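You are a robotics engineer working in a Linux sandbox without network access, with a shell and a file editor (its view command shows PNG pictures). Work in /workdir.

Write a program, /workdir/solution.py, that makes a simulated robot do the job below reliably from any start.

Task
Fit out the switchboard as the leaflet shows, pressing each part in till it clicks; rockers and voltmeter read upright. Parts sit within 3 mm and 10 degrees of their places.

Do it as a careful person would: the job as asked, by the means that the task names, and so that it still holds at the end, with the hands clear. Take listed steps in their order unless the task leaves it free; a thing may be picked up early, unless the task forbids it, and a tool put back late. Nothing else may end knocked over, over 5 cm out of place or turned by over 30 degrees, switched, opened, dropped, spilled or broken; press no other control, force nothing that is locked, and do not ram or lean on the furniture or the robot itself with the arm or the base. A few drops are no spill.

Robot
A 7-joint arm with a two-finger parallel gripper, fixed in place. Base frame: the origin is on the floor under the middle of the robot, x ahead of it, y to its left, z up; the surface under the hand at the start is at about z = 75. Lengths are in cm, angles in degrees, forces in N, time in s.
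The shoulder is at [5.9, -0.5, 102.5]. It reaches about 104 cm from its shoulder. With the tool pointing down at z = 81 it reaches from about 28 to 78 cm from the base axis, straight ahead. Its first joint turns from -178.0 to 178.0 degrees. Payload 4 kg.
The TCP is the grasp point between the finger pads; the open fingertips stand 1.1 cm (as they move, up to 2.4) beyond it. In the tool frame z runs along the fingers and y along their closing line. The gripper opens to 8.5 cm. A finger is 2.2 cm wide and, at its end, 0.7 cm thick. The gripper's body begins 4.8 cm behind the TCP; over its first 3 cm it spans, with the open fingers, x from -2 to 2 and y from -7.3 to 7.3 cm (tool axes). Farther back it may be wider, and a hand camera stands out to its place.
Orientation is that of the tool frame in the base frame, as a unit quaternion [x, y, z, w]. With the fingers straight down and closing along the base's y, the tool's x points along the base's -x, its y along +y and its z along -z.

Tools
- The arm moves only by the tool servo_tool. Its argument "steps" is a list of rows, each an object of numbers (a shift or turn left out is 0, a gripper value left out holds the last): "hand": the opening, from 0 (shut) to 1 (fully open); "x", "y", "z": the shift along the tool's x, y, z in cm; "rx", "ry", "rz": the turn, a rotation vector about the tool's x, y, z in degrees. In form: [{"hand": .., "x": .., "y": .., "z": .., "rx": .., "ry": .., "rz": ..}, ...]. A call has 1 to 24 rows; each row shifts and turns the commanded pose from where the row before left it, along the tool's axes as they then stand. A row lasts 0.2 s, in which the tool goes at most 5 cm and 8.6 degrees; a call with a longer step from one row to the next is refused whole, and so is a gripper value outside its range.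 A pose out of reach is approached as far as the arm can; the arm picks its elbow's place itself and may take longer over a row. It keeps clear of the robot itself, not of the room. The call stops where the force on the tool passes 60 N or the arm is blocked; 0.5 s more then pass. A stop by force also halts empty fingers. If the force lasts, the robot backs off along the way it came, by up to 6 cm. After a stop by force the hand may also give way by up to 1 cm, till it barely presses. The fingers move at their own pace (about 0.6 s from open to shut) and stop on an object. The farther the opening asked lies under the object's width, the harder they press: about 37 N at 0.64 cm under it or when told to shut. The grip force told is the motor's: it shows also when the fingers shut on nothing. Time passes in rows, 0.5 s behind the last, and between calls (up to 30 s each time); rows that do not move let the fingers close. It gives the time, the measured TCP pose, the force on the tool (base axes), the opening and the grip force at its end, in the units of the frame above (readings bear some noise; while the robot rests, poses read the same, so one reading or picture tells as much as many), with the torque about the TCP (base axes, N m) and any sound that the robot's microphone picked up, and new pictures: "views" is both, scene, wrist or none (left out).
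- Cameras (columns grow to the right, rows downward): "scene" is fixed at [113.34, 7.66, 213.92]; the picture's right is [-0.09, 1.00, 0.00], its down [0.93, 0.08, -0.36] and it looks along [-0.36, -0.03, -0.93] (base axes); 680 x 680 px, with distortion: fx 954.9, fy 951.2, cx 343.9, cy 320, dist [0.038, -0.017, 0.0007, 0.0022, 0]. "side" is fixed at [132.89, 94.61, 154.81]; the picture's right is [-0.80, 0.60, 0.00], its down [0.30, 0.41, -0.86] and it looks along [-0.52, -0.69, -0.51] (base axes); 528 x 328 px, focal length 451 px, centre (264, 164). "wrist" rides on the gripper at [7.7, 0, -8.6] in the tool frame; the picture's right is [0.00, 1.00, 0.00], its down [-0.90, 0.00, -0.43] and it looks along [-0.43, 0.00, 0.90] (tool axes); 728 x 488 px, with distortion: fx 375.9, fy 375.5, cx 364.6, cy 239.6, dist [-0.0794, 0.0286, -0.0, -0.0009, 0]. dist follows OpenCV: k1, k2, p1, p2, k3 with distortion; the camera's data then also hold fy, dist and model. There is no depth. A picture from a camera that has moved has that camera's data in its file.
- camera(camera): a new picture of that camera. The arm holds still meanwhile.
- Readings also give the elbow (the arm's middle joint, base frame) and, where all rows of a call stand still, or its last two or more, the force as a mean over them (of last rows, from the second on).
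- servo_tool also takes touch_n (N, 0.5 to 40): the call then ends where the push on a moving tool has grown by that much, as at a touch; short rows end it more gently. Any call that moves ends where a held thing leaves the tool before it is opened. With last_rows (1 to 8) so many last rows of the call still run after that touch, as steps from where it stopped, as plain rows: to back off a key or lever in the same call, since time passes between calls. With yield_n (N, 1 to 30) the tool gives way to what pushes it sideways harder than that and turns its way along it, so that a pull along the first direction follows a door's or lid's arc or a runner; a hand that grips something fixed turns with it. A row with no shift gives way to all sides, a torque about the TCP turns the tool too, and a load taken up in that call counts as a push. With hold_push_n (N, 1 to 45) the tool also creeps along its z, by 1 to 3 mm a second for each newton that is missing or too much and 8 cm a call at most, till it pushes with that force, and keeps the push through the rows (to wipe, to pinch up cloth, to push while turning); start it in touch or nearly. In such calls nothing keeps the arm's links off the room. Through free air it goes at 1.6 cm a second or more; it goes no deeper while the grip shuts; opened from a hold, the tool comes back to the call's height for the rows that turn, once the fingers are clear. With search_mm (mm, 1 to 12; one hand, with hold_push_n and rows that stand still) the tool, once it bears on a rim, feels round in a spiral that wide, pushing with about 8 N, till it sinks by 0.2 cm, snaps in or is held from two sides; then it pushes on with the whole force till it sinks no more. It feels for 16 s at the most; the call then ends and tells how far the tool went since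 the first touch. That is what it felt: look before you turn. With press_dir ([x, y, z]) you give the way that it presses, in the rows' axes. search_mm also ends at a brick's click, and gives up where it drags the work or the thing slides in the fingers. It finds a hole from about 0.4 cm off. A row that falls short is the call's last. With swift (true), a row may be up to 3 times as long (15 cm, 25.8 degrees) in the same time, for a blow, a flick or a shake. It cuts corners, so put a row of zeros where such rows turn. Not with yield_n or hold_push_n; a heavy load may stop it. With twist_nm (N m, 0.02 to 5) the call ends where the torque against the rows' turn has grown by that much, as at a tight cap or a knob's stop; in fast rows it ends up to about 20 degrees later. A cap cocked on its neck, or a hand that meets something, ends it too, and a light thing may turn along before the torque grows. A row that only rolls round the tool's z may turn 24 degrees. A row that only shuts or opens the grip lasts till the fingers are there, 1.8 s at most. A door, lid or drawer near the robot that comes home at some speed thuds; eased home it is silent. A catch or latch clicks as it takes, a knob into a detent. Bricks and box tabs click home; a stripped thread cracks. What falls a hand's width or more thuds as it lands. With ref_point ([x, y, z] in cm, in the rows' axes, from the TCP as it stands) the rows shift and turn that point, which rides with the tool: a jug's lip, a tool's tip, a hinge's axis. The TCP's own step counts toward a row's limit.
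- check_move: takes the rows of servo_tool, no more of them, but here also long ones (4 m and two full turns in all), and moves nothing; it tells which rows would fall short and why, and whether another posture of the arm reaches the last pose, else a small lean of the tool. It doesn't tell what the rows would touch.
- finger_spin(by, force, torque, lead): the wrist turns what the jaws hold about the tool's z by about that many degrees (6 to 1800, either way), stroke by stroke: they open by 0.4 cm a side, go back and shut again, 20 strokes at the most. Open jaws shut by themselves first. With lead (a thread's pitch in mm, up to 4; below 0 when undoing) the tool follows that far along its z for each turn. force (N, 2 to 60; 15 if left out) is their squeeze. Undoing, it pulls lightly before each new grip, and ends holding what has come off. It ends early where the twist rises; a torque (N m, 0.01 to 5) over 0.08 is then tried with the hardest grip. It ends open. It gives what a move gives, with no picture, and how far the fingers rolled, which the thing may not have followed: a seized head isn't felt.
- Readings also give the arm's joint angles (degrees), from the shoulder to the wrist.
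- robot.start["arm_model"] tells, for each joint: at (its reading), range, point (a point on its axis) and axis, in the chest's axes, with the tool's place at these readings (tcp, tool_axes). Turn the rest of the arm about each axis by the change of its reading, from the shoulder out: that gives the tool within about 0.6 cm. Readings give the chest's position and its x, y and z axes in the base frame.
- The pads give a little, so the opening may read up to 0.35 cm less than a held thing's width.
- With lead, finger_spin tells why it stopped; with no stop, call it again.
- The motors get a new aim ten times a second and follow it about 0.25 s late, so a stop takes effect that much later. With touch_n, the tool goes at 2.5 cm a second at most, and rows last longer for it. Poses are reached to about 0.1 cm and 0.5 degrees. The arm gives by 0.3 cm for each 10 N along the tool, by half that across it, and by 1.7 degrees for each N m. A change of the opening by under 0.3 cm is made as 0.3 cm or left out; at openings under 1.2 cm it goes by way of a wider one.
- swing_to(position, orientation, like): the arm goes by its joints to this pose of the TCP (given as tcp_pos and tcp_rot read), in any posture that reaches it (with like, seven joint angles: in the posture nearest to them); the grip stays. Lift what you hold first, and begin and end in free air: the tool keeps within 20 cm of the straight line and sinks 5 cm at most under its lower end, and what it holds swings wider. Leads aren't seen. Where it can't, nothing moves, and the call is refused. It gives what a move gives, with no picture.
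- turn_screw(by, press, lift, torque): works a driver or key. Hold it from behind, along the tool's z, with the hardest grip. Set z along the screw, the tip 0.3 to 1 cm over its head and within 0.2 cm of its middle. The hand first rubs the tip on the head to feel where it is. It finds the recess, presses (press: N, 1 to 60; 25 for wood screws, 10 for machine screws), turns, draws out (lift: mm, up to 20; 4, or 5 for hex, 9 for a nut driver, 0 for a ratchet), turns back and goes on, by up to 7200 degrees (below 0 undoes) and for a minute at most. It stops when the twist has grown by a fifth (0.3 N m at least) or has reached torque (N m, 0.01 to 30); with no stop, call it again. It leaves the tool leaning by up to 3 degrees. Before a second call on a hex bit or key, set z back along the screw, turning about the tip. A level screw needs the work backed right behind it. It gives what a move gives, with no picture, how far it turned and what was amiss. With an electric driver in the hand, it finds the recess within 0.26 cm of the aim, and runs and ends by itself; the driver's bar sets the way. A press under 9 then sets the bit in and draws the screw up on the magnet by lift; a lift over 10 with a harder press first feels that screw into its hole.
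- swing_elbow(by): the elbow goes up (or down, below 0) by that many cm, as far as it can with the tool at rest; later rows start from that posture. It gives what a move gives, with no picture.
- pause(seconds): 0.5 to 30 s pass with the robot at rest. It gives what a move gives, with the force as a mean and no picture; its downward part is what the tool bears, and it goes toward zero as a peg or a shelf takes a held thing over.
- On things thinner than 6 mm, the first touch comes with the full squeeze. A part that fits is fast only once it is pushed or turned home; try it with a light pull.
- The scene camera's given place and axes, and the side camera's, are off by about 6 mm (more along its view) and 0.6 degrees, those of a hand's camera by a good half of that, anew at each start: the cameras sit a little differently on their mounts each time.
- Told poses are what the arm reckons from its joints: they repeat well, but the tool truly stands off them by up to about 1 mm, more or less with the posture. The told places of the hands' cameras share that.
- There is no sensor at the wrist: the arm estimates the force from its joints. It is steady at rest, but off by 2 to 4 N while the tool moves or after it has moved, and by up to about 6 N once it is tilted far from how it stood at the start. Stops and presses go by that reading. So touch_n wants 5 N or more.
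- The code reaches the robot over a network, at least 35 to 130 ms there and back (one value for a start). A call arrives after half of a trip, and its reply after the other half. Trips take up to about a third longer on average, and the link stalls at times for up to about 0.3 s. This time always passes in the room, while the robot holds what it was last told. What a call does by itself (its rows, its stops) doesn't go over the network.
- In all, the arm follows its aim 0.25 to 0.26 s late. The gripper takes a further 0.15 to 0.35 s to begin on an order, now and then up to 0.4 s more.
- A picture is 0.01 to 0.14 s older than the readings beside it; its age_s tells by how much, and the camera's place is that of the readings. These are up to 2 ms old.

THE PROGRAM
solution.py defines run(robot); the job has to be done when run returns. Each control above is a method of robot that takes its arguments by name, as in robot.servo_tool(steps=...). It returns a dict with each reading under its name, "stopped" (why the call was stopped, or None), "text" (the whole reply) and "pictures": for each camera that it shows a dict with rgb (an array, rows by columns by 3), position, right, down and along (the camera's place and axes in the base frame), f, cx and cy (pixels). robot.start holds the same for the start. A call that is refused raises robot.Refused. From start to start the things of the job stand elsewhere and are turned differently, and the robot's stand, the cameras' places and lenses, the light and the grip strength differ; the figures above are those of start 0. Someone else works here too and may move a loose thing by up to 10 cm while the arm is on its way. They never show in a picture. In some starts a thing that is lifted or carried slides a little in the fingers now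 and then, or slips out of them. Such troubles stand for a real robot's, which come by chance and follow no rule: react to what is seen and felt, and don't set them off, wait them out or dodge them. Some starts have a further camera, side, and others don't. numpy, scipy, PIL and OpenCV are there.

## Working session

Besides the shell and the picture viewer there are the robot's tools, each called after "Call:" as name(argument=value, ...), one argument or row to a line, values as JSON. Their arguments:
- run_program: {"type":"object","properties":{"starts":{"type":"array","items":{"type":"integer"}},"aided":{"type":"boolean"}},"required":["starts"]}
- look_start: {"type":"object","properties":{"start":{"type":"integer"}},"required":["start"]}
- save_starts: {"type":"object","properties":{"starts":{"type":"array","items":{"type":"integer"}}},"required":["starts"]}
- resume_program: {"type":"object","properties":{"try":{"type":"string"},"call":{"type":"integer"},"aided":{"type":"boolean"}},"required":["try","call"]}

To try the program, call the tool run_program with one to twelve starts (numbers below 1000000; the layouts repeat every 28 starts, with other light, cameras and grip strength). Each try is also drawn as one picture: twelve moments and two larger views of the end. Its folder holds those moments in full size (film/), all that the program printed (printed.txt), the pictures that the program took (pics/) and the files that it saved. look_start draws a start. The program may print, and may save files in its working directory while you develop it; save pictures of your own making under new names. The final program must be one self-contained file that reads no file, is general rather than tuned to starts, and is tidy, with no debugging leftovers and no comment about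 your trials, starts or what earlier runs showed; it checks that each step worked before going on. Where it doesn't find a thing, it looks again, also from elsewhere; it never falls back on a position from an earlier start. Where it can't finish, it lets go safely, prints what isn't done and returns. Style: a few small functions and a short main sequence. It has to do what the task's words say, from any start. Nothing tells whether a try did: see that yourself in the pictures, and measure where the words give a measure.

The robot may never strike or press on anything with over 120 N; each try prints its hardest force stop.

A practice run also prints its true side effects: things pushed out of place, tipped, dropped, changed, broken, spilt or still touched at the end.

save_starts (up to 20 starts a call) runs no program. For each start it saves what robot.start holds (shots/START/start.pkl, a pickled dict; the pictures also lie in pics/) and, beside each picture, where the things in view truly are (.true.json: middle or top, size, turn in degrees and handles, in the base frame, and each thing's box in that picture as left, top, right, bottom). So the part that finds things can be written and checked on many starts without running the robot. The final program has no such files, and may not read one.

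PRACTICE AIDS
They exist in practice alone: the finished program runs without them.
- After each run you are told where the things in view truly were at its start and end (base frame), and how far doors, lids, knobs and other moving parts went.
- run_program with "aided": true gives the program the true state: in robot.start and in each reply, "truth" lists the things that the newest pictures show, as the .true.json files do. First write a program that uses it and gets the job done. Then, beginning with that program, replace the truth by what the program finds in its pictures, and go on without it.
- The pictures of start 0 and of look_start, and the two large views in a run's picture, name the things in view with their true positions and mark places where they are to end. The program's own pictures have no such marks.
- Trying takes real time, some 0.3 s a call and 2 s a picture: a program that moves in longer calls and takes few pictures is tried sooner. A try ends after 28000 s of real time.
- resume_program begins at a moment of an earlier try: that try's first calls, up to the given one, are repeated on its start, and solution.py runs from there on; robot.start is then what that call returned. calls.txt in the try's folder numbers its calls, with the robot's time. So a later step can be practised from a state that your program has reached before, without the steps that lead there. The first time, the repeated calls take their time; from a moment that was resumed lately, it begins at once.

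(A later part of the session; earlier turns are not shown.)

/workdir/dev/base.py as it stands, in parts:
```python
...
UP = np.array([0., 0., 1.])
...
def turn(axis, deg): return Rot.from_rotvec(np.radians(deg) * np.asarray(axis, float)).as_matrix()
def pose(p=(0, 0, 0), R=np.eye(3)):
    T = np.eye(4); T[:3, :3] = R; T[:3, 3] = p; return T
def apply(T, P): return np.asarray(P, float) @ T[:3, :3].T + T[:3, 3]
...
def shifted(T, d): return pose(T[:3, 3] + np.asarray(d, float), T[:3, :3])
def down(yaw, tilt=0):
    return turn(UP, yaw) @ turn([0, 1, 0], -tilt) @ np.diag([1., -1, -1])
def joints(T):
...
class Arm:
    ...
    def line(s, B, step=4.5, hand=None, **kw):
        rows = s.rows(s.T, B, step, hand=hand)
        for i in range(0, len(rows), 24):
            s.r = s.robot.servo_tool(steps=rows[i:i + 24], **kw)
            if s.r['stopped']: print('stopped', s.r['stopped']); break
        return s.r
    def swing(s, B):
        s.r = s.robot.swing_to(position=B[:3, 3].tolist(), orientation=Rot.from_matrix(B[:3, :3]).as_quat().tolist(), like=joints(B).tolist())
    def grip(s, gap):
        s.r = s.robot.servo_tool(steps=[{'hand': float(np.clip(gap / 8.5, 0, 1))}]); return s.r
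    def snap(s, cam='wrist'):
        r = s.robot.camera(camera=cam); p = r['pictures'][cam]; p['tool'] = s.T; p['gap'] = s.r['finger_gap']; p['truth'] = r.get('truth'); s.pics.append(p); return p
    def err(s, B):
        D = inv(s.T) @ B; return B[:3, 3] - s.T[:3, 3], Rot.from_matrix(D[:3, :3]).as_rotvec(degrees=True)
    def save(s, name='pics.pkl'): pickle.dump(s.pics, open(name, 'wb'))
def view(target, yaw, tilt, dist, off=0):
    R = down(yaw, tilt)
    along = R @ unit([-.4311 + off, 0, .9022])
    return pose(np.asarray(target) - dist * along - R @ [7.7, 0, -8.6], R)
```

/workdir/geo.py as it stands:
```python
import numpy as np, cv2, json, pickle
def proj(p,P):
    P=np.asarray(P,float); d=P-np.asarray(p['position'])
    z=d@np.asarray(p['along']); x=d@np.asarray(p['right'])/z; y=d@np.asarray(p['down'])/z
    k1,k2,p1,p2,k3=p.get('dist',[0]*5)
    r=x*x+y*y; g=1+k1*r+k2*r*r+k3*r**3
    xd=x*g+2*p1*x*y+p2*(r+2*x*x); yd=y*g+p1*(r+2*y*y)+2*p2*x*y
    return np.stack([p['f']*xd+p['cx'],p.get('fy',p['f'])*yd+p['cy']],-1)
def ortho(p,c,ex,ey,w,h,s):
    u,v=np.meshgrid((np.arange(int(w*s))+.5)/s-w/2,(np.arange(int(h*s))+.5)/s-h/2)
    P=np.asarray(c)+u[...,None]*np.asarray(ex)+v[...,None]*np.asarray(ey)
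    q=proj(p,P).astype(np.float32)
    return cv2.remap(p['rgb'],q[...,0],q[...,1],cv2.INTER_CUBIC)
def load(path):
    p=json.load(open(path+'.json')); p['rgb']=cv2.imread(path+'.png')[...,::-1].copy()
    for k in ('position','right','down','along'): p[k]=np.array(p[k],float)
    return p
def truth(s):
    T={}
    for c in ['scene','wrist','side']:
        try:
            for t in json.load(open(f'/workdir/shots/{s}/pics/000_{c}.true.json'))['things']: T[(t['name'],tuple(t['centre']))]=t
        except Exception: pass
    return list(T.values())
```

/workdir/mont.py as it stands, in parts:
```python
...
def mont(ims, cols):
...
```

Call:
run_program(
  starts=[0],
  aided=true,
)

```text
start 0: the program ran to its end; ended at 127 s after 96 calls; force stops 0; side effects: none; picture: runs/004_start0/film.png
truly, at the start (base frame, cm): switchboard case middle [63.0, 2.5, 77.3], turned -7.0 degrees; round voltmeter middle [61.1, -27.0, 77.4], turned -101.0 degrees; black power outlet middle [59.6, -34.7, 77.4], turned -148.0 degrees; red outlet cap middle [69.7, -18.0, 76.8], turned -98.0 degrees; green rocker middle [52.4, -24.8, 77.1], turned -107.0 degrees; white rocker middle [50.9, -30.2, 77.1], turned 79.0 degrees; blue rocker middle [51.7, -13.9, 76.8], turned 110.0 degrees; red rocker middle [61.9, -19.2, 77.1], turned -153.0 degrees; yellow rocker middle [47.4, -35.1, 77.1], turned 88.0 degrees; orange breaker middle [57.3, 34.8, 77.5], turned 90.0 degrees; orange breaker middle [57.3, 26.0, 77.5], turned 90.0 degrees; red breaker middle [57.3, 21.6, 77.5], turned 90.0 degrees; red breaker middle [57.3, 39.2, 77.5], turned 90.0 degrees; blue breaker middle [57.3, 30.4, 77.5], turned 90.0 degrees; clear breaker cover middle [48.8, 30.4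, 77.3], turned 90.0 degrees; switchboard leaflet middle [32.3, -1.3, 88.3], turned 92.0 degrees
truly, at the end (base frame, cm): switchboard case middle [63.0, 2.5, 77.3], turned -7.0 degrees; round voltmeter middle [61.1, -27.0, 77.4], turned -101.0 degrees; black power outlet middle [59.6, -34.7, 77.4], turned -148.0 degrees; red outlet cap middle [69.7, -18.0, 76.8], turned -98.0 degrees; green rocker middle [52.4, -24.8, 77.1], turned -107.0 degrees; white rocker middle [50.9, -30.2, 77.1], turned 79.0 degrees; blue rocker middle [51.7, -13.9, 76.8], turned 110.0 degrees; red rocker middle [61.9, -19.2, 77.1], turned -153.0 degrees; yellow rocker middle [47.4, -35.1, 77.1], turned 88.0 degrees; orange breaker middle [57.3, 34.8, 77.5], turned 90.0 degrees; orange breaker middle [57.3, 26.0, 77.5], turned 90.0 degrees; red breaker middle [57.3, 21.6, 77.5], turned 90.0 degrees; red breaker middle [57.3, 39.2, 77.5], turned 90.0 degrees; blue breaker middle [57.3, 30.4, 77.5], turned 90.0 degrees; clear breaker cover middle [48.8, 30.4, 77.3], turned 90.0 degrees; breaker board middle [57.3, 30.4, 76.2], turned 90.0 degrees
.01] [0.35 0.1  0.3 ] 138.9
[-16.14  56.11   0.    52.29  -0.    71.61  16.14] [-19.6, 56.9, -8.8, 51.5, 7.7, 72.2, 12.2] 89.7 [-0.11  0.07  0.1 ] [ 0.    0.11 -0.23] 143.4
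[-14.49  58.8    0.    46.42  -0.    74.78 -95.51] [-10.3, 58.6, 12.9, 47.0, -11.7, 75.2, -90.0] 93.1 [ 0.03 -0.   -0.11] [-0.1   0.35 -0.11] 149.8
[-27.03  36.92   0.    72.    -0.    71.08  27.03] [-33.8, 37.8, -13.0, 71.4, 8.8, 71.8, 20.9] 96.5 [-0.06 -0.06 -0.11] [0.46 0.23 0.23] 154.6
[ 31.48  40.33   0.    65.61  -0.    74.06 -31.48] [23.6, 41.5, -15.3, 64.4, 10.1, 75.4, -37.9] 100.5 [-0.18  0.05 -0.35] [-0.34  0.23 -0.23] 161.3
[ 42.35  35.67   0.   103.4   38.51  27.21 -74.85] [40.8, 36.0, -2.4, 103.3, 42.0, 28.0, -78.1] 102.7 [-0.08 -0.09  0.11] [ 0.16 -0.29 -0.2 ] 165.2
[ 31.4   46.23   0.    70.95  -0.    62.81 -31.4 ] [19.3, 48.8, -24.4, 70.3, 20.0, 64.9, -44.4] 104.4 [-0.02 -0.01 -0.02] [-0.11  0.    0.34] 169.6
[34.86 52.16  0.   59.11  8.5  74.65 52.46] [19.4, 57.8, -39.0, 58.0, 39.6, 82.0, 35.9] 107.4 [-0.03 -0.04 -0.05] [ 0.02 -0.1   0.24] 174.1
[ 31.4   46.23   0.    70.95  -0.    62.81 -31.4 ] [19.0, 48.9, -24.9, 70.5, 20.6, 64.9, -45.4] 110.4 [0.03 0.1  0.06] [ 0.11  0.   -0.46] 179.0
[  26.04   44.89    0.     74.46  -10.76   56.7  -110.43] [22.0, 45.1, -7.7, 74.5, -4.1, 55.9, -114.9] 113.5 [ 0.01 -0.06 -0.08] [-0.24 -0.02  0.1 ] 184.6
[ 58.14  38.21   0.    99.71  39.09  34.7  -89.3 ] [54.9, 38.2, -4.5, 99.9, 43.0, 35.9, -91.9] 116.5 [0.1  0.03 0.03] [-0.21  0.15  0.42] 189.2
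[ 44.08  45.64   0.    73.65  -0.    60.71 -44.08] [31.1, 48.6, -25.2, 72.8, 21.0, 63.1, -58.5] 118.2 [-0.12  0.09  0.02] [ 0.11 -0.   -0.23] 193.1
[46.65 52.32  0.   60.14  7.09 74.96 41.06] [30.5, 58.2, -40.4, 59.5, 39.3, 82.1, 22.8] 121.2 [ 0.13 -0.07 -0.04] [ 0.15 -0.26 -0.09] 197.6
[ 44.08  45.64   0.    73.65  -0.    60.71 -44.08] [31.0, 48.9, -25.9, 72.5, 21.5, 63.7, -58.7] 124.2 [-0.04 -0.02  0.1 ] [0.23 0.23 0.  ] 202.5
[  39.     42.98    0.     79.93   -9.97   51.19 -123.14] [34.5, 43.3, -7.8, 79.8, -2.8, 50.6, -128.6] 127.2 [-0.04  0.07 -0.02] [-0.18 -0.1  -0.23] 208.2
[{'name': 'switchboard case', 'centre': [63.0, 2.5, 77.3], 'size': [25.0, 21.0, 4.7], 'yaw': -7.0, 'tilt': 0, 'foot_top_z': [75.0, 79.7]}, {'name': 'round voltmeter', 'centre': [61.1, -27.0, 77.4], 'size': [3.7, 3.7, 3.0], 'yaw': -101.0, 'tilt': 0, 'foot_top_z': [75.9, 78.8]}, {'name': 'black power outlet', 'centre': [59.6, -34.7, 77.4], 'size': [3.7, 3.7, 3.0], 'yaw': -148.0, 'tilt': 0, 'foot_top_z': [75.9, 78.8]}]
```

```bash
cd /workdir; ls runs/*/ | head -30
```

```text
runs/003_start0/:
calls.txt
film
film.png
pics
printed.txt
solution.py

runs/004_start0/:
calls.txt
film
film.png
pics
pics.pkl
printed.txt
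solution.py
```

```bash
cd /workdir; head -20 runs/004_start0/printed.txt | cut -c1-200; python3 -c "
import pickle
from geo import *; from mont import *
P=pickle.load(open('runs/004_start0/pics.pkl','rb')); print(len(P))
ims=[]
pts=[[52.4,-24.8,77.1],[61.1,-27,77.4],[59.6,-34.7,77.4],[69.7,-18,76.8]]
for i in range(20):
    p=P[15+i]; c=proj(p,pts[i//5])
    ims.append(cv2.resize(cv2.getRectSubPix(p['rgb'],(130,120),tuple(map(float,c)))[...,::-1],None,fx=3,fy=3,interpolation=cv2.INTER_CUBIC))
cv2.imwrite('v/a.png',mont(ims,5))
cv2.imwrite('v/b.png',mont([P[i]['rgb'][...,::-1] for i in (0,2,8,13,37,44)],3))
"
```

```text
[ 0.   21.05  0.   79.63 -0.   79.32 -0.  ]
[-0.2, 21.2, -0.1, 79.4, 0.1, 79.5, 0.2] 8.9 (array([-0.04,  0.02,  0.01]), array([0.11, 0.11, 0.11])) 9.448500394821167
[  3.62  18.74   0.   105.34   2.11  35.98  -5.11] [3.1, 18.8, -0.4, 105.3, 2.2, 36.2, -5.1] 10.2 [0.08 0.06 0.03] [ 0.02  0.19 -0.11] 12.2
[-14.73  30.97   0.    85.16 -22.31  60.35  85.28] [-35.3, 35.2, -33.9, 84.5, 0.0, 56.9, 68.0] 12.5 [-0.05 -0.04 -0.12] [ 0.14 -0.38  0.29] 16.2
[-10.91  57.65   0.    32.86 -15.35 102.45 129.3 ] [-19.9, 61.3, -39.4, 32.5, 16.4, 101.9, 117.5] 14.8 [-0.01 -0.04  0.1 ] [ 0.05  0.19 -0.3 ] 20.1
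[-14.73  30.97   0.    85.16 -22.31  60.35  85.28] [-34.8, 35.3, -33.3, 84.0, 0.1, 57.8, 67.6] 17.0 [ 0.06  0.06 -0.04] [-0.16  0.07 -0.24] 24.1
[  3.62  18.74   0.   105.34   2.11  35.98  -5.11] [2.4, 18.7, -1.3, 105.4, 2.7, 35.6, -5.2] 19.2 [-0.06 -0.02 -0.03] [-0.04 -0.28  0.23] 27.8
[ 20.13  32.83   0.    81.84  22.11  63.54 -89.77] [36.6, 34.2, 27.9, 82.8, 4.5, 60.5, -75.9] 21.4 [0.02 0.06 0.04] [-0.08 -0.01 -0.23] 31.8
[  15.05   60.75    0.     26.19   14.63  106.97 -132.47] [22.2, 62.2, 35.7, 26.1, -14.3, 107.9, -123.4] 23.6 [ 0.04 -0.15 -0.02] [ 0.14 -0.38  0.29] 36.1
[ 20.13  32.83   0.    81.84  22.11  63.54 -89.77] [36.8, 34.1, 28.1, 83.1, 4.2, 60.0, -75.6] 25.8 [ 0.01 -0.03  0.11] [-0.32  0.1  -0.01] 40.0
[ -5.34  28.73   0.   117.71 -14.66   8.94  19.33] [-11.7, 28.9, -8.3, 117.6, 11.9, 9.0, -6.4] 28.2 [ 0.08  0.06 -0.14] [ 0.07 -0.07 -0.34] 43.9
[ 12.79  29.4    0.   116.25  28.68  11.24 -39.84] [18.4, 29.4, 7.8, 116.4, 9.1, 10.2, -21.1] 29.5 [-0.03  0.    0.03] [0.09 0.04 0.14] 47.5
[ -4.61  33.97   0.   106.35  -7.6   14.88  11.52] [-10.5, 34.4, -8.2, 106.0, 10.0, 15.2, -4.1] 30.8 [-0.01  0.    0.01] [-0.05  0.04  0.22] 50.3
[ 11.07  34.59   0.   105.    16.63  16.47 -26.04] [13.6, 34.5, 3.9, 105.0, 8.9, 16.2, -19.0] 32.0 [-0.02  0.06 -0.03] [ 0.14  0.04 -0.09] 53.0
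[ -6.35  23.78   0.   128.4  -42.27   3.99  47.96] [-12.5, 24.1, -7.8, 128.4, 12.3, 2.8, -6.1] 33.5 [ 0.06 -0.06 -0.01] [ 0.   -0.07  0.  ] 56.2
[ 15.13  24.54   0.   126.76  54.97   7.74 -68.49] [25.6, 24.6, 13.7, 127.0, 5.0, 4.8, -19.2] 34.8 [-0.03 -0.04 -0.02] [ 0.14  0.04 -0.09] 59.1
[-27.03  36.92   0.    72.    -0.    71.08  27.03] [-29.6, 37.4, -4.4, 71.5, 2.6, 71.3, 25.3] 37.8 [-0.16 -0.02  0.15] [-0.34  0.    0.  ] 63.4
[-32.29  28.14   0.   123.16 -50.93   6.65  61.9 ] [-39.8, 28.7, -9.6, 122.9, -8.3, 4.2, 20.8] 39.6 [0.02 0.07 0.04] [ 0.1  -0.11  0.21] 66.4
[-28.36  38.46   0.    88.97  -0.    52.57   8.36] [-25.8, 38.3, 4.3, 89.1, -3.1, 52.7, 11.0] 41.1 [ 0.03 -0.02 -0.  ] [ 0.13  0.09 -0.04] 69.9
[-29.73  40.34   0.    85.1   -0.    54.56  99.73] [-41.3, 42.3, -19.7, 84.3, 15.5, 56.3, 87.8] 44.1 [-0.01 -0.03 -0.05] [-0.12 -0.23  0.05] 73.6
47
```

View /workdir/v/a.png

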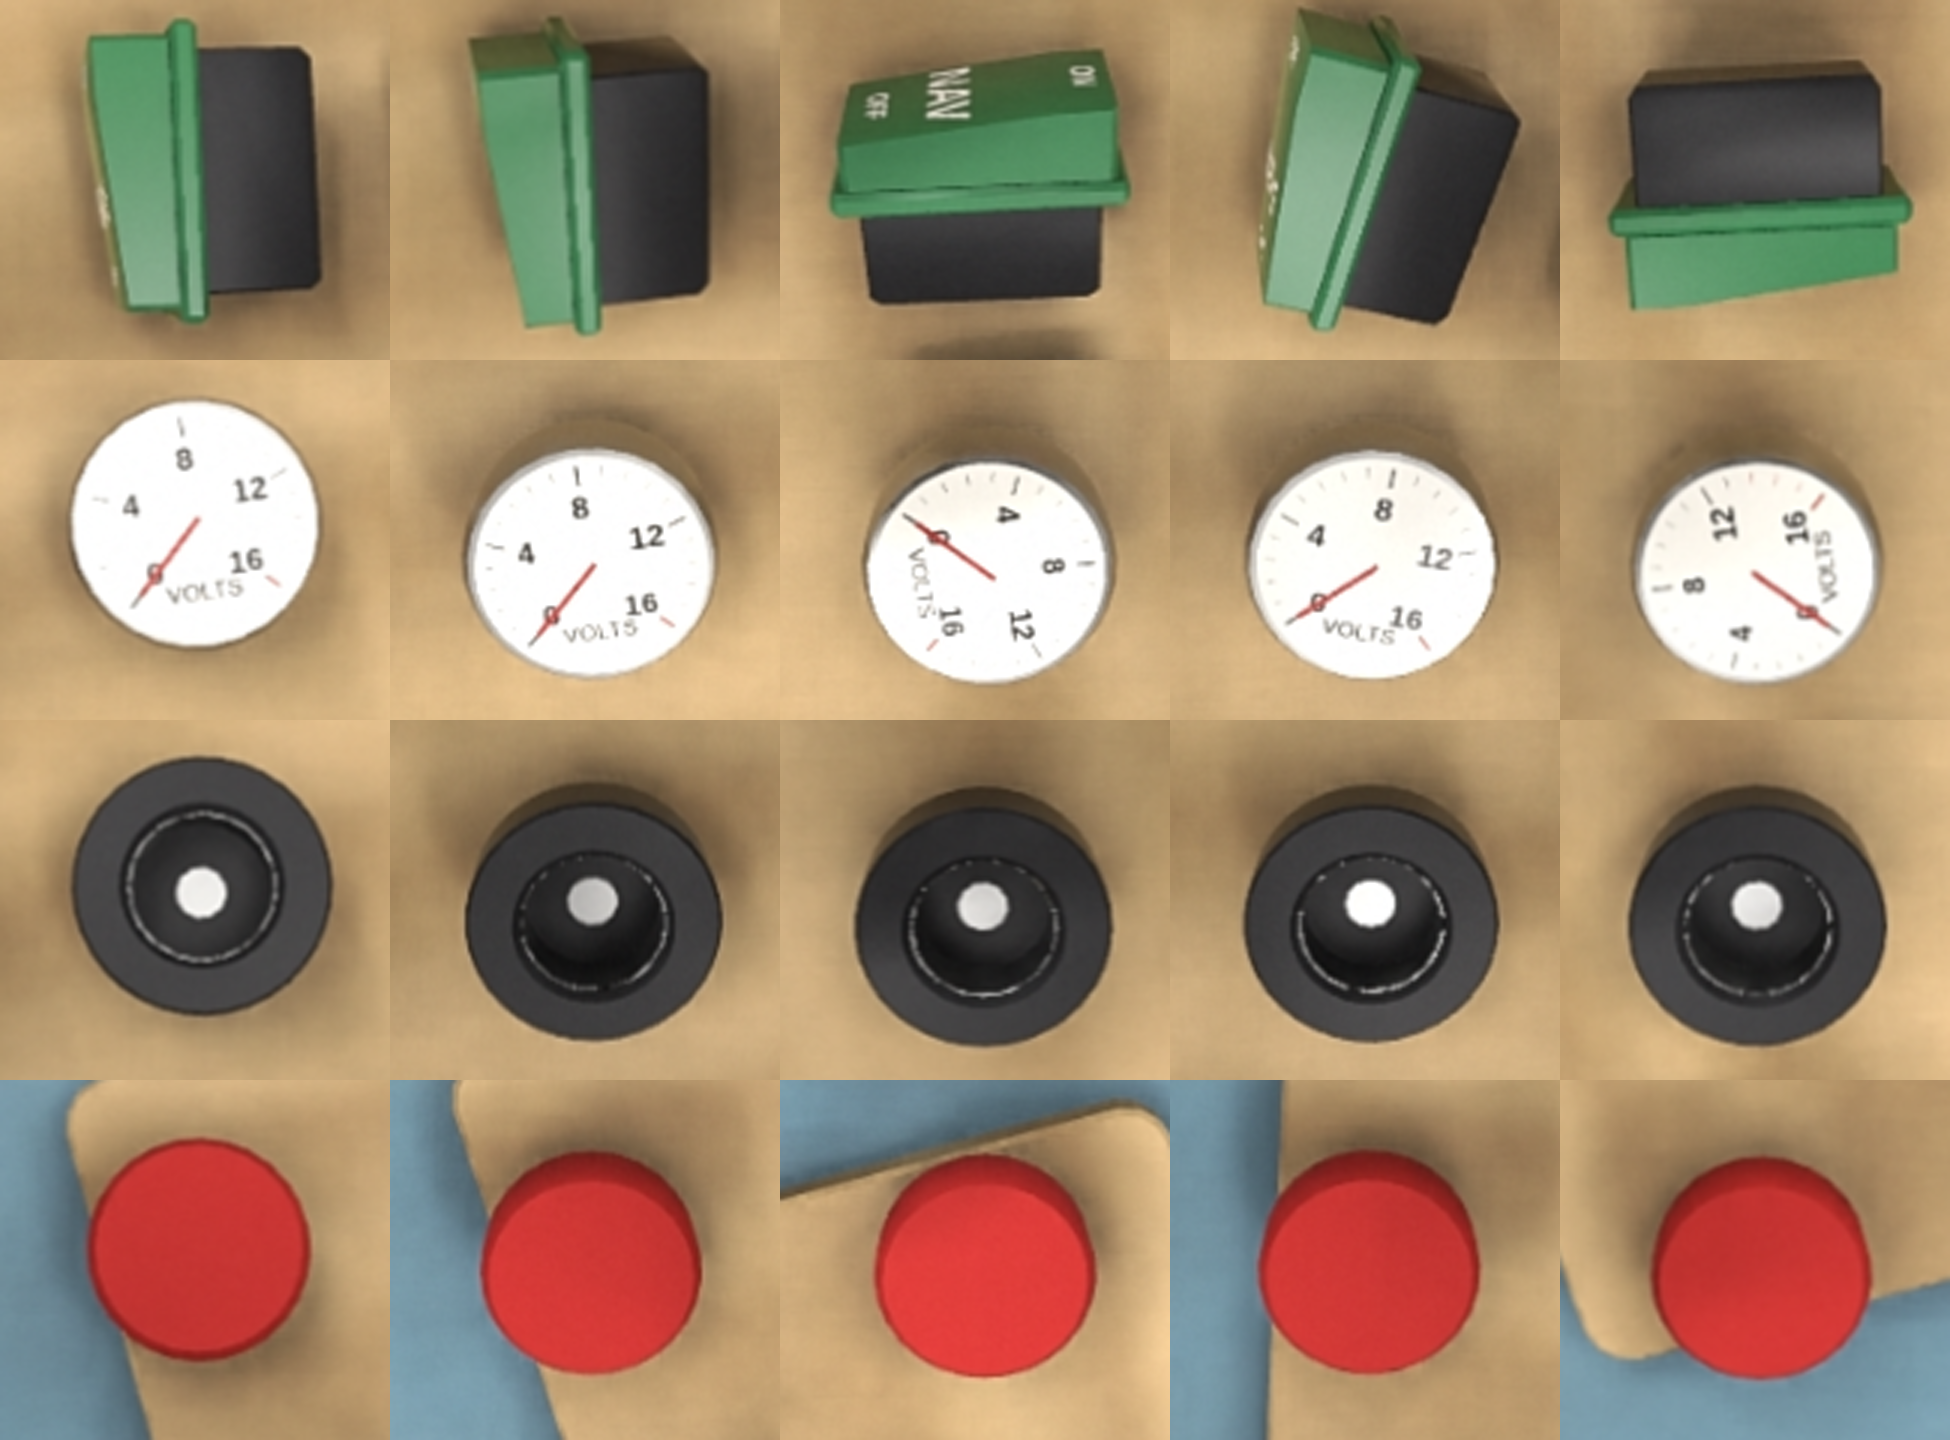

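View /workdir/v/b.png

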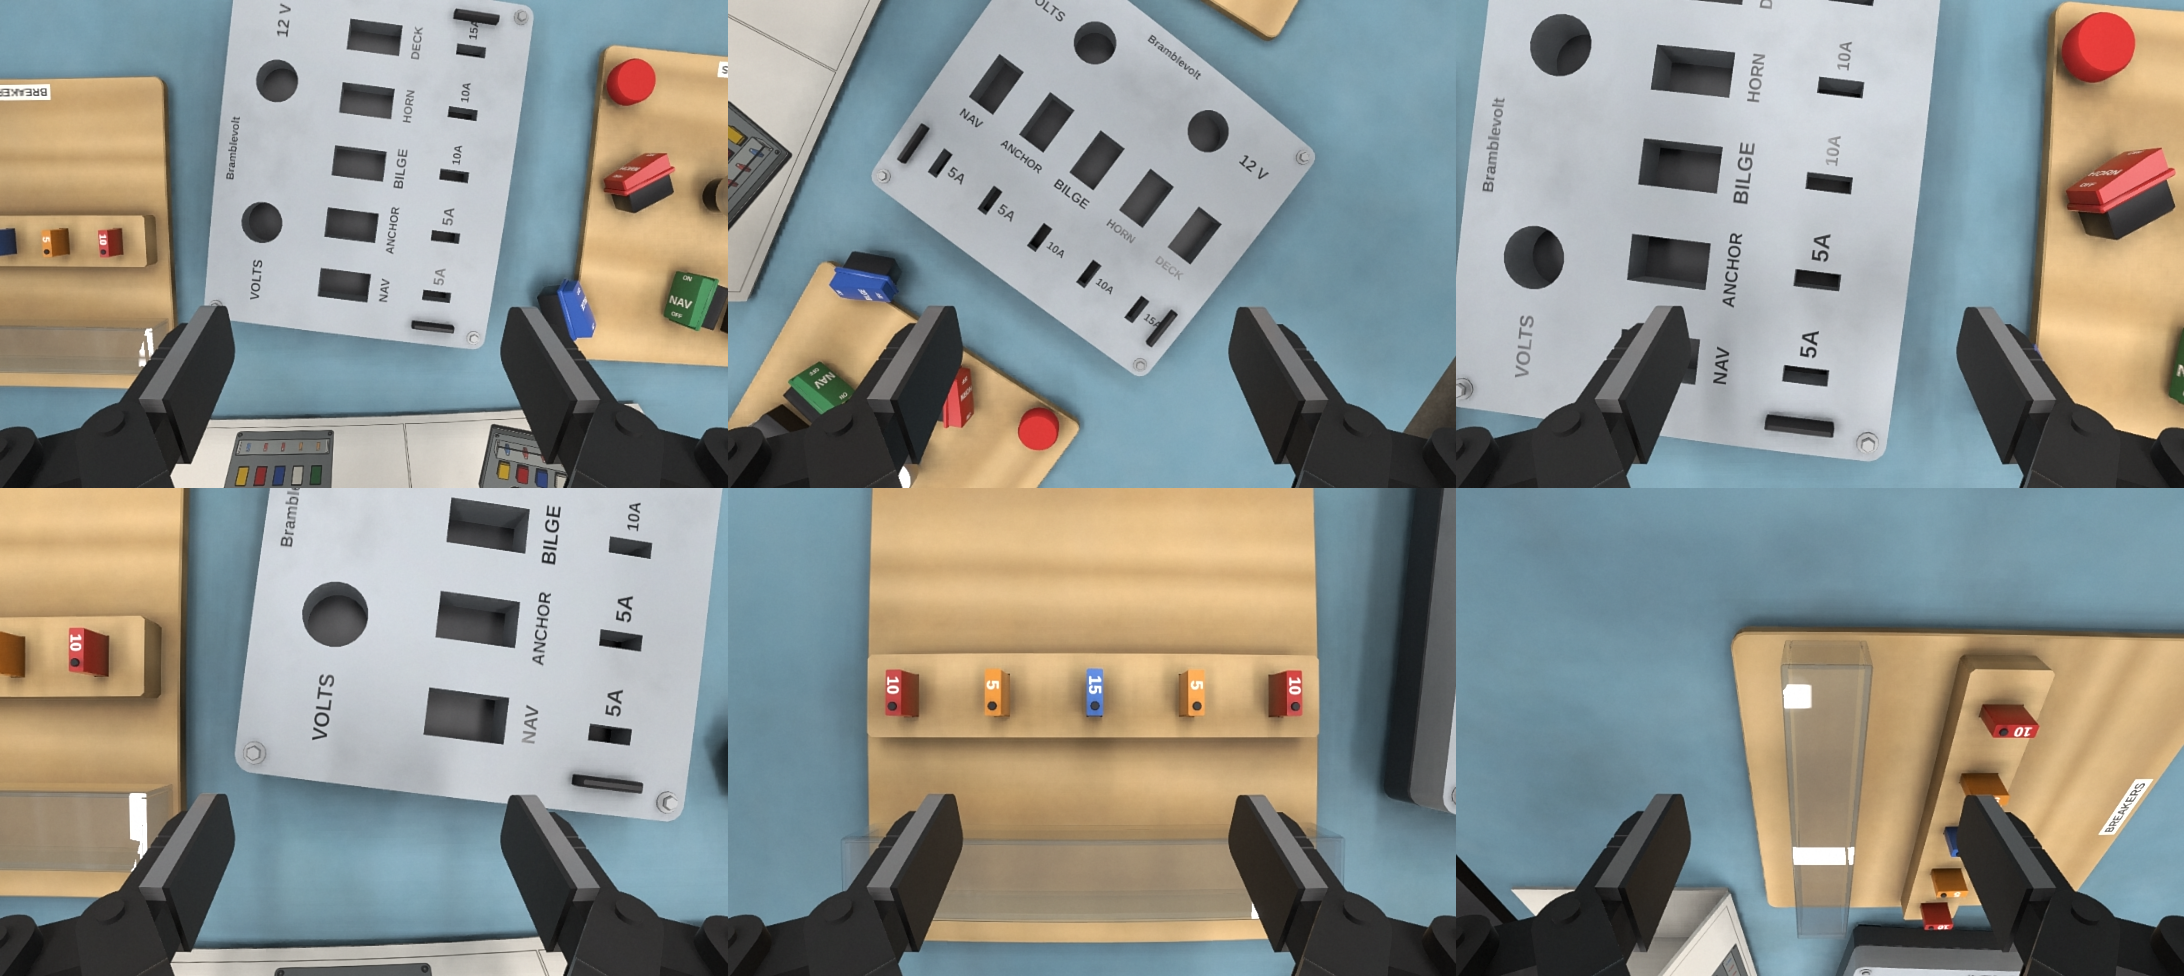

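```bash
cd /workdir; cat > dev/fitcase.py <<'E'
import sys; sys.path.insert(0,'/workdir'); sys.path.insert(0,'/workdir/dev')
from base import *; from geo import *; from mont import *
from scipy.optimize import least_squares
from scipy.ndimage import map_coordinates
P=pickle.load(open('runs/004_start0/pics.pkl','rb'))[:14]
def cam(p,d):
    C=np.column_stack([p['right'],p['down'],p['along']]); q=dict(p)
    q['position']=p['position']+C@d[:3]; C=C@Rot.from_rotvec(d[3:6],degrees=True).as_matrix()
    q['right'],q['down'],q['along']=C.T; return q
def rect(cx,cy,w,h,n=6):
    t=np.linspace(-.35,.35,n); o=np.ones(n)*.5
    U=np.vstack([np.c_[t,o],np.c_[t,-o],np.c_[o,t],np.c_[-o,t]]); N=np.repeat([[0,1],[0,-1],[1,0],[-1,0]],n,0)
    return U*[w,h]+[cx,cy],N
def model(m):
    Q=[];N=[]
    a=np.linspace(0,2*np.pi,24,endpoint=False); c=np.c_[np.cos(a),np.sin(a)]
    for s in (-1,1): Q.append(c*m[2]/2+[s*m[0],m[1]]);N.append(c)
    for k in range(-2,3):
        for cy,w,h in (m[4:7],m[7:10]):
            q,n=rect(k*m[3],cy,w,h);Q.append(q);N.append(n)
    q,n=rect(0,0,m[10],m[11],30);Q.append(q);N.append(-n)
    Q=np.vstack(Q);N=np.vstack(N)
    return np.c_[Q,np.zeros(len(Q))],np.c_[N,np.zeros(len(Q))]
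x=np.r_[np.zeros(6),63,2.5,79.4,-7, 5,6.3,2.9,4.4,-.1,2.1,3.6,-6.8,.8,2.1,24.6,20.6]
def world(x):
    T=pose(x[6:9],turn(UP,x[9])); Q,N=model(x[10:]); return apply(T,Q),N@T[:3,:3].T
for r in (14,10,6,3,2,2):
    Q,N=world(x); obs=[]
    for p in P:
        c=cam(p,x); u=proj(c,Q); n=proj(c,Q+N*.01)-u; t=proj(c,Q+np.cross(UP,N)*.01)-u; t/=np.linalg.norm(t,axis=1)[:,None]
        n-=t*(n*t).sum(1)[:,None]; n/=np.linalg.norm(n,axis=1)[:,None]
        s=np.arange(-r,r+.1,.25); g=cv2.GaussianBlur(p['rgb'][...,0].astype(np.float32),(0,0),.7)
        S=u[:,None]+s[None,:,None]*n[:,None]
        d=map_coordinates(g,[S[...,1]+n[:,None,1]*.7,S[...,0]+n[:,None,0]*.7],order=3)-map_coordinates(g,[S[...,1]-n[:,None,1]*.7,S[...,0]-n[:,None,0]*.7],order=3)
        k=d.argmax(1); ok=(d.max(1)>15)&(k>0)&(k<len(s)-1)&(u[:,0]>8)&(u[:,0]<720)&(u[:,1]>8)&((u[:,1]<300)|((abs(u[:,0]-364)<120)&(u[:,1]<480)))
        obs.append((ok,S[np.arange(len(k)),k],n))
    def res(x):
        Q,_=world(x); return np.concatenate([((proj(cam(p,x),Q[ok])-h[ok])*n[ok]).sum(1) for p,(ok,h,n) in zip(P,obs)])
    f=least_squares(res,x,loss='cauchy',f_scale=r/4); x=f.x
    print(r,np.round(x,3).tolist(),np.median(abs(f.fun)),len(f.fun))
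np.save('dev/cal0.npy',x)
# per picture pose with fixed calibration
for p,(ok,h,n) in zip(P,obs):
    def res(y):
        z=x.copy(); z[6:10]+=y; return ((proj(cam(p,x),world(z)[0][ok])-h[ok])*n[ok]).sum(1)
    f=least_squares(res,np.zeros(4),loss='cauchy',f_scale=.5); print(np.round(f.x,3).tolist(),round(np.median(abs(f.fun)),2),p['age_s'])
E
python3 dev/fitcase.py
```

```text
14 [-0.061, 0.077, 0.385, 0.14, 0.067, -0.332, 63.041, 2.529, 79.0, -6.969, 5.036, 6.848, 2.859, 4.427, 0.395, 2.135, 3.695, -6.456, 0.762, 2.068, 25.173, 21.191] 0.52769145644117 4544
10 [-0.052, 0.091, 0.488, 0.185, 0.05, -0.343, 63.044, 2.528, 78.893, -6.956, 5.039, 6.852, 2.974, 4.427, 0.396, 2.135, 3.692, -6.457, 0.762, 2.068, 25.178, 21.189] 0.4956311504270627 4577
6 [-0.049, 0.094, 0.581, 0.208, 0.044, -0.344, 63.046, 2.53, 78.794, -6.945, 5.043, 6.851, 2.976, 4.429, 0.393, 2.135, 3.693, -6.461, 0.762, 2.068, 25.183, 21.192] 0.49017379811260686 4582
3 [-0.043, 0.101, 0.823, 0.26, 0.036, -0.34, 63.053, 2.528, 78.544, -6.933, 5.05, 6.853, 2.979, 4.432, 0.393, 2.136, 3.694, -6.464, 0.76, 2.068, 25.186, 21.201] 0.47273737153381606 4574
2 [-0.041, 0.096, 0.975, 0.274, 0.037, -0.335, 63.058, 2.525, 78.385, -6.928, 5.055, 6.856, 2.981, 4.435, 0.392, 2.135, 3.694, -6.464, 0.76, 2.07, 25.182, 21.208] 0.45846132194397543 4497
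2 [-0.04, 0.1, 1.001, 0.286, 0.035, -0.336, 63.058, 2.526, 78.361, -6.923, 5.056, 6.854, 2.981, 4.435, 0.392, 2.136, 3.692, -6.464, 0.759, 2.07, 25.181, 21.206] 0.4928471406161974 4482
[0.005, 0.048, 0.018, -0.029] 0.13 0.111
[0.004, -0.07, -0.041, -0.14] 0.1 0.094
[-0.0, 0.02, 0.086, -0.007] 0.11 0.11
[0.004, -0.04, 0.022, 0.013] 0.09 0.093
[0.021, 0.006, -0.009, -0.015] 0.1 0.099
[-0.087, 0.012, -0.086, -0.071] 0.12 0.115
[0.004, -0.063, -0.07, -0.029] 0.12 0.108
[-0.084, -0.015, 0.01, -0.105] 0.12 0.114
[-0.011, -0.005, 0.025, -0.014] 0.18 0.09
[-0.002, -0.0, -0.016, 0.09] 0.17 0.097
[0.006, -0.065, 0.072, -0.075] 0.21 0.121
[-0.053, 0.036, -0.003, 0.155] 0.16 0.101
[0.041, 0.043, 0.091, -0.019] 0.12 0.108
[0.046, 0.018, 0.031, -0.007] 0.21 0.098
```

```bash
cd /workdir
cat > dev/base2.py <<'E'
from scipy.optimize import least_squares
from scipy.ndimage import map_coordinates
def proj(p,P):
    P=np.asarray(P,float); d=P-np.asarray(p['position'])
    z=d@np.asarray(p['along']); x=d@np.asarray(p['right'])/z; y=d@np.asarray(p['down'])/z
    k1,k2,p1,p2,k3=p.get('dist',[0]*5)
    r=x*x+y*y; g=1+k1*r+k2*r*r+k3*r**3
    xd=x*g+2*p1*x*y+p2*(r+2*x*x); yd=y*g+p1*(r+2*y*y)+2*p2*x*y
    return np.stack([p['f']*xd+p['cx'],p.get('fy',p['f'])*yd+p['cy']],-1)
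def cam(p,d):
    C=np.column_stack([p['right'],p['down'],p['along']]); q=dict(p)
    q['position']=p['position']+C@d[:3]; C=C@Rot.from_rotvec(d[3:6],degrees=True).as_matrix()
    q['right'],q['down'],q['along']=C.T; return q
def rect(cx,cy,w,h,n=6):
    t=np.linspace(-.35,.35,n); o=np.ones(n)*.5
    U=np.vstack([np.c_[t,o],np.c_[t,-o],np.c_[o,t],np.c_[-o,t]]); N=np.repeat([[0,1],[0,-1],[1,0],[-1,0]],n,0)
    return U*[w,h]+[cx,cy],N
def case_model(m=(5,6.8,2.96,4.4,.4,2.12,3.67,-6.41,.76,2.06,25,21.03)):
    Q=[];N=[]
    a=np.linspace(0,2*np.pi,24,endpoint=False); c=np.c_[np.cos(a),np.sin(a)]
    for s in (-1,1): Q.append(c*m[2]/2+[s*m[0],m[1]]);N.append(c)
    for k in range(-2,3):
        for cy,w,h in (m[4:7],m[7:10]):
            q,n=rect(k*m[3],cy,w,h);Q.append(q);N.append(n)
    q,n=rect(0,0,m[10],m[11],30);Q.append(q);N.append(-n)
    Q=np.vstack(Q);N=np.vstack(N)
    return np.c_[Q,np.zeros(len(Q))],np.c_[N,np.zeros(len(Q))]
def fit_case(P,x,free,radii=(14,8,4,2,2)):
    x=np.array(x,float); Q0,N0=case_model()
    def world(x):
        T=pose(x[6:9],turn(UP,x[9])); return apply(T,Q0),N0@T[:3,:3].T
    for r in radii:
        Q,N=world(x); obs=[]
        for p in P:
            c=cam(p,x); u=proj(c,Q); n=proj(c,Q+N*.01)-u; t=proj(c,Q+np.cross(UP,N)*.01)-u; t/=np.linalg.norm(t,axis=1)[:,None]
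            n-=t*(n*t).sum(1)[:,None]; n/=np.linalg.norm(n,axis=1)[:,None]
            s=np.arange(-r,r+.1,.25); g=cv2.GaussianBlur(p['rgb'][...,0].astype(np.float32),(0,0),.7)
            S=u[:,None]+s[None,:,None]*n[:,None]
            d=map_coordinates(g,[S[...,1]+n[:,None,1]*.7,S[...,0]+n[:,None,0]*.7],order=3)-map_coordinates(g,[S[...,1]-n[:,None,1]*.7,S[...,0]-n[:,None,0]*.7],order=3)
            k=d.argmax(1); ok=(d.max(1)>15)&(k>0)&(k<len(s)-1)&(u[:,0]>8)&(u[:,0]<720)&(u[:,1]>8)&((u[:,1]<265)|((abs(u[:,0]-364)<120)&(u[:,1]<480)&(p['gap']>8)))
            obs.append((ok,S[np.arange(len(k)),k],n))
        def res(y):
            z=x.copy(); z[free]=y
            Q,_=world(z); return np.concatenate([((proj(cam(p,z),Q[ok])-h[ok])*n[ok]).sum(1) for p,(ok,h,n) in zip(P,obs)])
        f=least_squares(res,x[free],loss='cauchy',f_scale=r/4); x[free]=f.x
    return x,np.median(abs(f.fun)),len(f.fun)
def brief(r):
    t=[l for l in r['text'].split('\n') if not l.startswith(('clock','tcp_','contact_','ft_','finger_','grasp_','joint','elbow','chest','truth'))]
    return f"t={r['clock']} p={r['tcp_pos']} F={r['contact_force']} gap={r['finger_gap']} g={r['grasp_force']} {' | '.join(t)[:400]}"
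def tipz(gap): return 1.1+np.sqrt(5.75**2-(3.7-(8.54-gap)/2)**2)-4.4
E
cat > dev/e2.py <<'E'
def run(robot):
    a=Arm(robot); t0=time.time()
    TR={}
    for t in robot.start['truth']: TR.setdefault(t['name'],[]).append(t)
    a.line(shifted(a.T,[0,0,6]))
    a.swing(pose([52,0,105],down(0,0)))
    c=TR['switchboard case'][0]; c0=[*c['centre'][:2],79.0]
    for yaw,tilt in ((0,20),(90,0),(0,0),(-90,0)):
        a.line(view(c0,yaw,tilt,25,.2)); p=a.snap(); a.r=robot.pause(seconds=1); q=a.snap()
        print(p['position']-q['position'], np.abs(p['rgb'].astype(int)-q['rgb']).mean())
    x,e,n=fit_case(a.pics[1::2],[0]*6+c0+[c['yaw']],[0,1,2,3,4,5,6,7,9]); print(np.round(x,3).tolist(),e,n)
    for p in a.pics: 
        y,e,n=fit_case([p],x,[6,7,8,9],(3,2)); print(np.round(y-x,3)[6:].tolist(),round(e,2),n)
    C=pose(x[6:9],turn(UP,x[9]))
    def exact(B,**k):
        a.line(B,**k); a.line(B); print('  err',*a.err(B))
    def truth(name):
        r=robot.camera(camera='scene'); print('  TRUE',[(t['centre'],t['yaw'],t['tilt']) for t in r['truth'] if t['name']==name])
    def do(name,t,hole,width,depth,height,sink,yawoff):
        print('=====',name)
        top=t['foot_top_z'][1]; yaw=t['yaw']+yawoff
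        if abs((yaw+180)%360-180)>100: yaw+=180; yawoff+=180
        z=top-depth+tipz(width)
        G=pose([*t['centre'][:2],z],down(yaw))
        a.line(pose([*a.T[:2,3],92],a.T[:3,:3]))
        a.line(shifted(G,[0,0,9]),hand=(width+2)/8.5); a.snap(); exact(G); print(brief(a.grip(0))); a.snap()
        a.line(shifted(G,[0,0,9])); a.snap()
        H=pose(apply(C,[*hole,0])+[0,0,height-depth+tipz(width)],down(x[9]+yawoff))
        a.line(shifted(H,[0,0,5])); exact(shifted(H,[0,0,.5])); a.snap()
        print(' bottom on panel at',H[2,3],'home at',H[2,3]-sink)
        r=a.line(shifted(H,[0,0,-sink-.3]),step=.3,touch_n=6); print(brief(r)); a.snap()
        a.r=robot.servo_tool(steps=[{}]*5,hold_push_n=25,search_mm=3); print(brief(a.r)); a.snap()
        print(brief(a.grip(width+1.2)))
        a.line(shifted(a.T,[0,0,5])); a.snap(); truth(name)
    do('round voltmeter',TR['round voltmeter'][0],(-5,6.8),3.7,.9,3.0,1.9,-90)
    do('black power outlet',TR['black power outlet'][0],(5,6.8),3.7,.9,3.0,1.9,-90)
    do('red outlet cap',TR['red outlet cap'][0],(5,6.8),3.3,.7,1.9+1.1,1.0,150)
    do('green rocker',TR['green rocker'][0],(-8.8,.4),2.1,1.0,3.3,1.7,-90)
    do('blue breaker',TR['blue breaker'][0],(8.8,-6.41),.7,1.0,3.3,1.7,-90)
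    do('clear breaker cover',TR['clear breaker cover'][0],(0,-6.41),3.8,1.8,2.8+.7,.7,0)
    a.save()
E
cat dev/base.py dev/base2.py dev/e2.py > solution.py
```

```text
(no output)
```

Call:
run_program(
  starts=[4],
  aided=true,
)

```text
start 4: the program ran to its end; ended at 179 s after 144 calls; force stops 0; side effects: none; picture: runs/005_start4/film.png
truly, at the start (base frame, cm): switchboard case middle [61.0, -2.5, 77.3], turned 90.0 degrees; round voltmeter middle [58.0, -31.0, 77.4], turned 90.0 degrees; black power outlet middle [63.5, -21.4, 77.4], turned 89.0 degrees; red outlet cap middle [69.9, -19.2, 76.8], turned -150.0 degrees; green rocker middle [50.0, -24.0, 77.5], turned 90.0 degrees; white rocker middle [58.8, -25.4, 77.1], turned -5.0 degrees; blue rocker middle [69.6, -25.3, 77.1], turned 72.0 degrees; red rocker middle [47.2, -15.0, 76.2], turned 163.0 degrees; yellow rocker middle [59.6, -37.7, 77.1], turned 133.0 degrees; orange breaker middle [58.1, 29.2, 77.5], turned 90.0 degrees; orange breaker middle [58.2, 20.4, 77.5], turned 90.0 degrees; red breaker middle [58.2, 16.0, 77.5], turned 90.0 degrees; red breaker middle [58.1, 33.6, 77.5], turned 90.0 degrees; blue breaker middle [58.2, 24.8, 77.5], turned 90.0 degrees; clear breaker cover middle [52.2, 24.7, 77.3], turned 95.0 degrees; switchboard leaflet middle [32.5, 3.6, 88.3], turned 88.0 degrees
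truly, at the end (base frame, cm): switchboard case middle [61.0, -2.5, 77.3], turned 90.0 degrees; round voltmeter middle [54.2, -7.5, 78.8], turned 92.0 degrees; black power outlet middle [54.2, 2.5, 78.8], turned 92.0 degrees; red outlet cap middle [54.2, 2.5, 80.4], turned 92.0 degrees; green rocker middle [60.6, -11.3, 78.9], turned 90.0 degrees; white rocker middle [58.9, -25.2, 77.1], turned -6.0 degrees; blue rocker middle [69.6, -25.3, 77.1], turned 72.0 degrees; red rocker middle [47.2, -15.0, 76.2], turned 163.0 degrees; yellow rocker middle [59.6, -37.7, 77.1], turned 133.0 degrees; orange breaker middle [58.1, 29.2, 77.5], turned 90.0 degrees; orange breaker middle [58.2, 20.4, 77.5], turned 90.0 degrees; red breaker middle [58.2, 16.0, 77.5], turned 90.0 degrees; red breaker middle [58.1, 33.6, 77.5], turned 90.0 degrees; blue breaker middle [67.4, 6.3, 79.2], turned 91.0 degrees; clear breaker cover middle [67.4, -2.5, 80.4], turned 90.0 degrees; breaker board middle [58.1, 24.8, 76.2], turned 90.0 degrees
.7 mean force: [0.57, 1.8, 7.42] | the tool went since the first touch: [-0.21, -0.12, -1.72] | heard: snap | stopped in row 5: it sank and bears again, or is held from two sides; the commanded pose is now the measured one
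t=128.4 p=[60.52, -11.33, 81.98] F=[1.6, 2.2, 0.0] gap=3.26 g=0.1 mean force: [1.71, 2.29, 0.22]
  TRUE [([60.6, -11.3, 78.9], 90.0, 0)]
===== blue breaker
  err [-0.02 -0.01 -0.01] [-0.46  0.11 -0.34]
t=136.8 p=[58.22, 24.83, 80.66] F=[0.0, 0.0, 0.0] gap=0.71 g=39.6 mean force: [0.11, 0.56, -0.33]
  err [ 0.05 -0.04 -0.03] [-0.11 -0.12 -0.16]
 bottom on panel at 83.74578976294816 home at 82.04578976294816
stopped stopped in row 7: the force on the tool changed by as much as was asked; the commanded pose now lies on the row's line, as far along as the tool got
t=144.1 p=[67.19, 6.43, 83.15] F=[1.9, 1.0, -0.7] gap=0.68 g=39.8 stopped in row 7: the force on the tool changed by as much as was asked; the commanded pose now lies on the row's line, as far along as the tool got
t=150.8 p=[67.43, 6.26, 82.31] F=[0.3, 0.9, 1.2] gap=0.68 g=39.1 mean force: [0.12, 1.66, 7.33] | the tool went since the first touch: [0.21, -0.18, -0.82] | heard: snap | stopped in row 5: it sank and bears again, or is held from two sides; the commanded pose is now the measured one
t=152.1 p=[67.43, 6.27, 82.31] F=[0.8, 0.7, -0.3] gap=1.87 g=0.0 mean force: [0.81, 0.76, -0.1]
  TRUE [([67.4, 6.3, 79.2], 91.0, 0)]
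===== clear breaker cover
  err [ 0.03 -0.02 -0.01] [-0.01  0.16  0.11]
t=161.4 p=[52.16, 24.69, 79.15] F=[1.3, 1.3, -1.1] gap=3.81 g=39.7 mean force: [1.26, 1.24, -0.97]
  err [ 0.15 -0.04  0.24] [ 0.24 -0.24  0.16]
 bottom on panel at 82.99406828703404 home at 82.29406828703404
stopped stopped in row 5: the force on the tool changed by as much as was asked; the commanded pose now lies on the row's line, as far along as the tool got
t=168.7 p=[67.4, -2.53, 82.38] F=[2.7, -0.3, 0.3] gap=3.81 g=39.7 stopped in row 5: the force on the tool changed by as much as was asked; the commanded pose now lies on the row's line, as far along as the tool got
t=176.2 p=[67.42, -2.57, 82.25] F=[2.0, -0.6, -2.2] gap=3.81 g=39.4 mean force: [0.48, -0.43, 7.91] | the tool went since the first touch: [0.0, -0.04, -0.11] | heard: snap | stopped in row 5: it sank and bears again, or is held from two sides; the commanded pose is now the measured one
t=177.6 p=[67.45, -2.58, 82.22] F=[0.4, 0.8, -1.3] gap=5.0 g=0.2 mean force: [0.8, 0.32, -1.61]
  TRUE [([67.4, -2.5, 80.4], 90.0, 0)]
```

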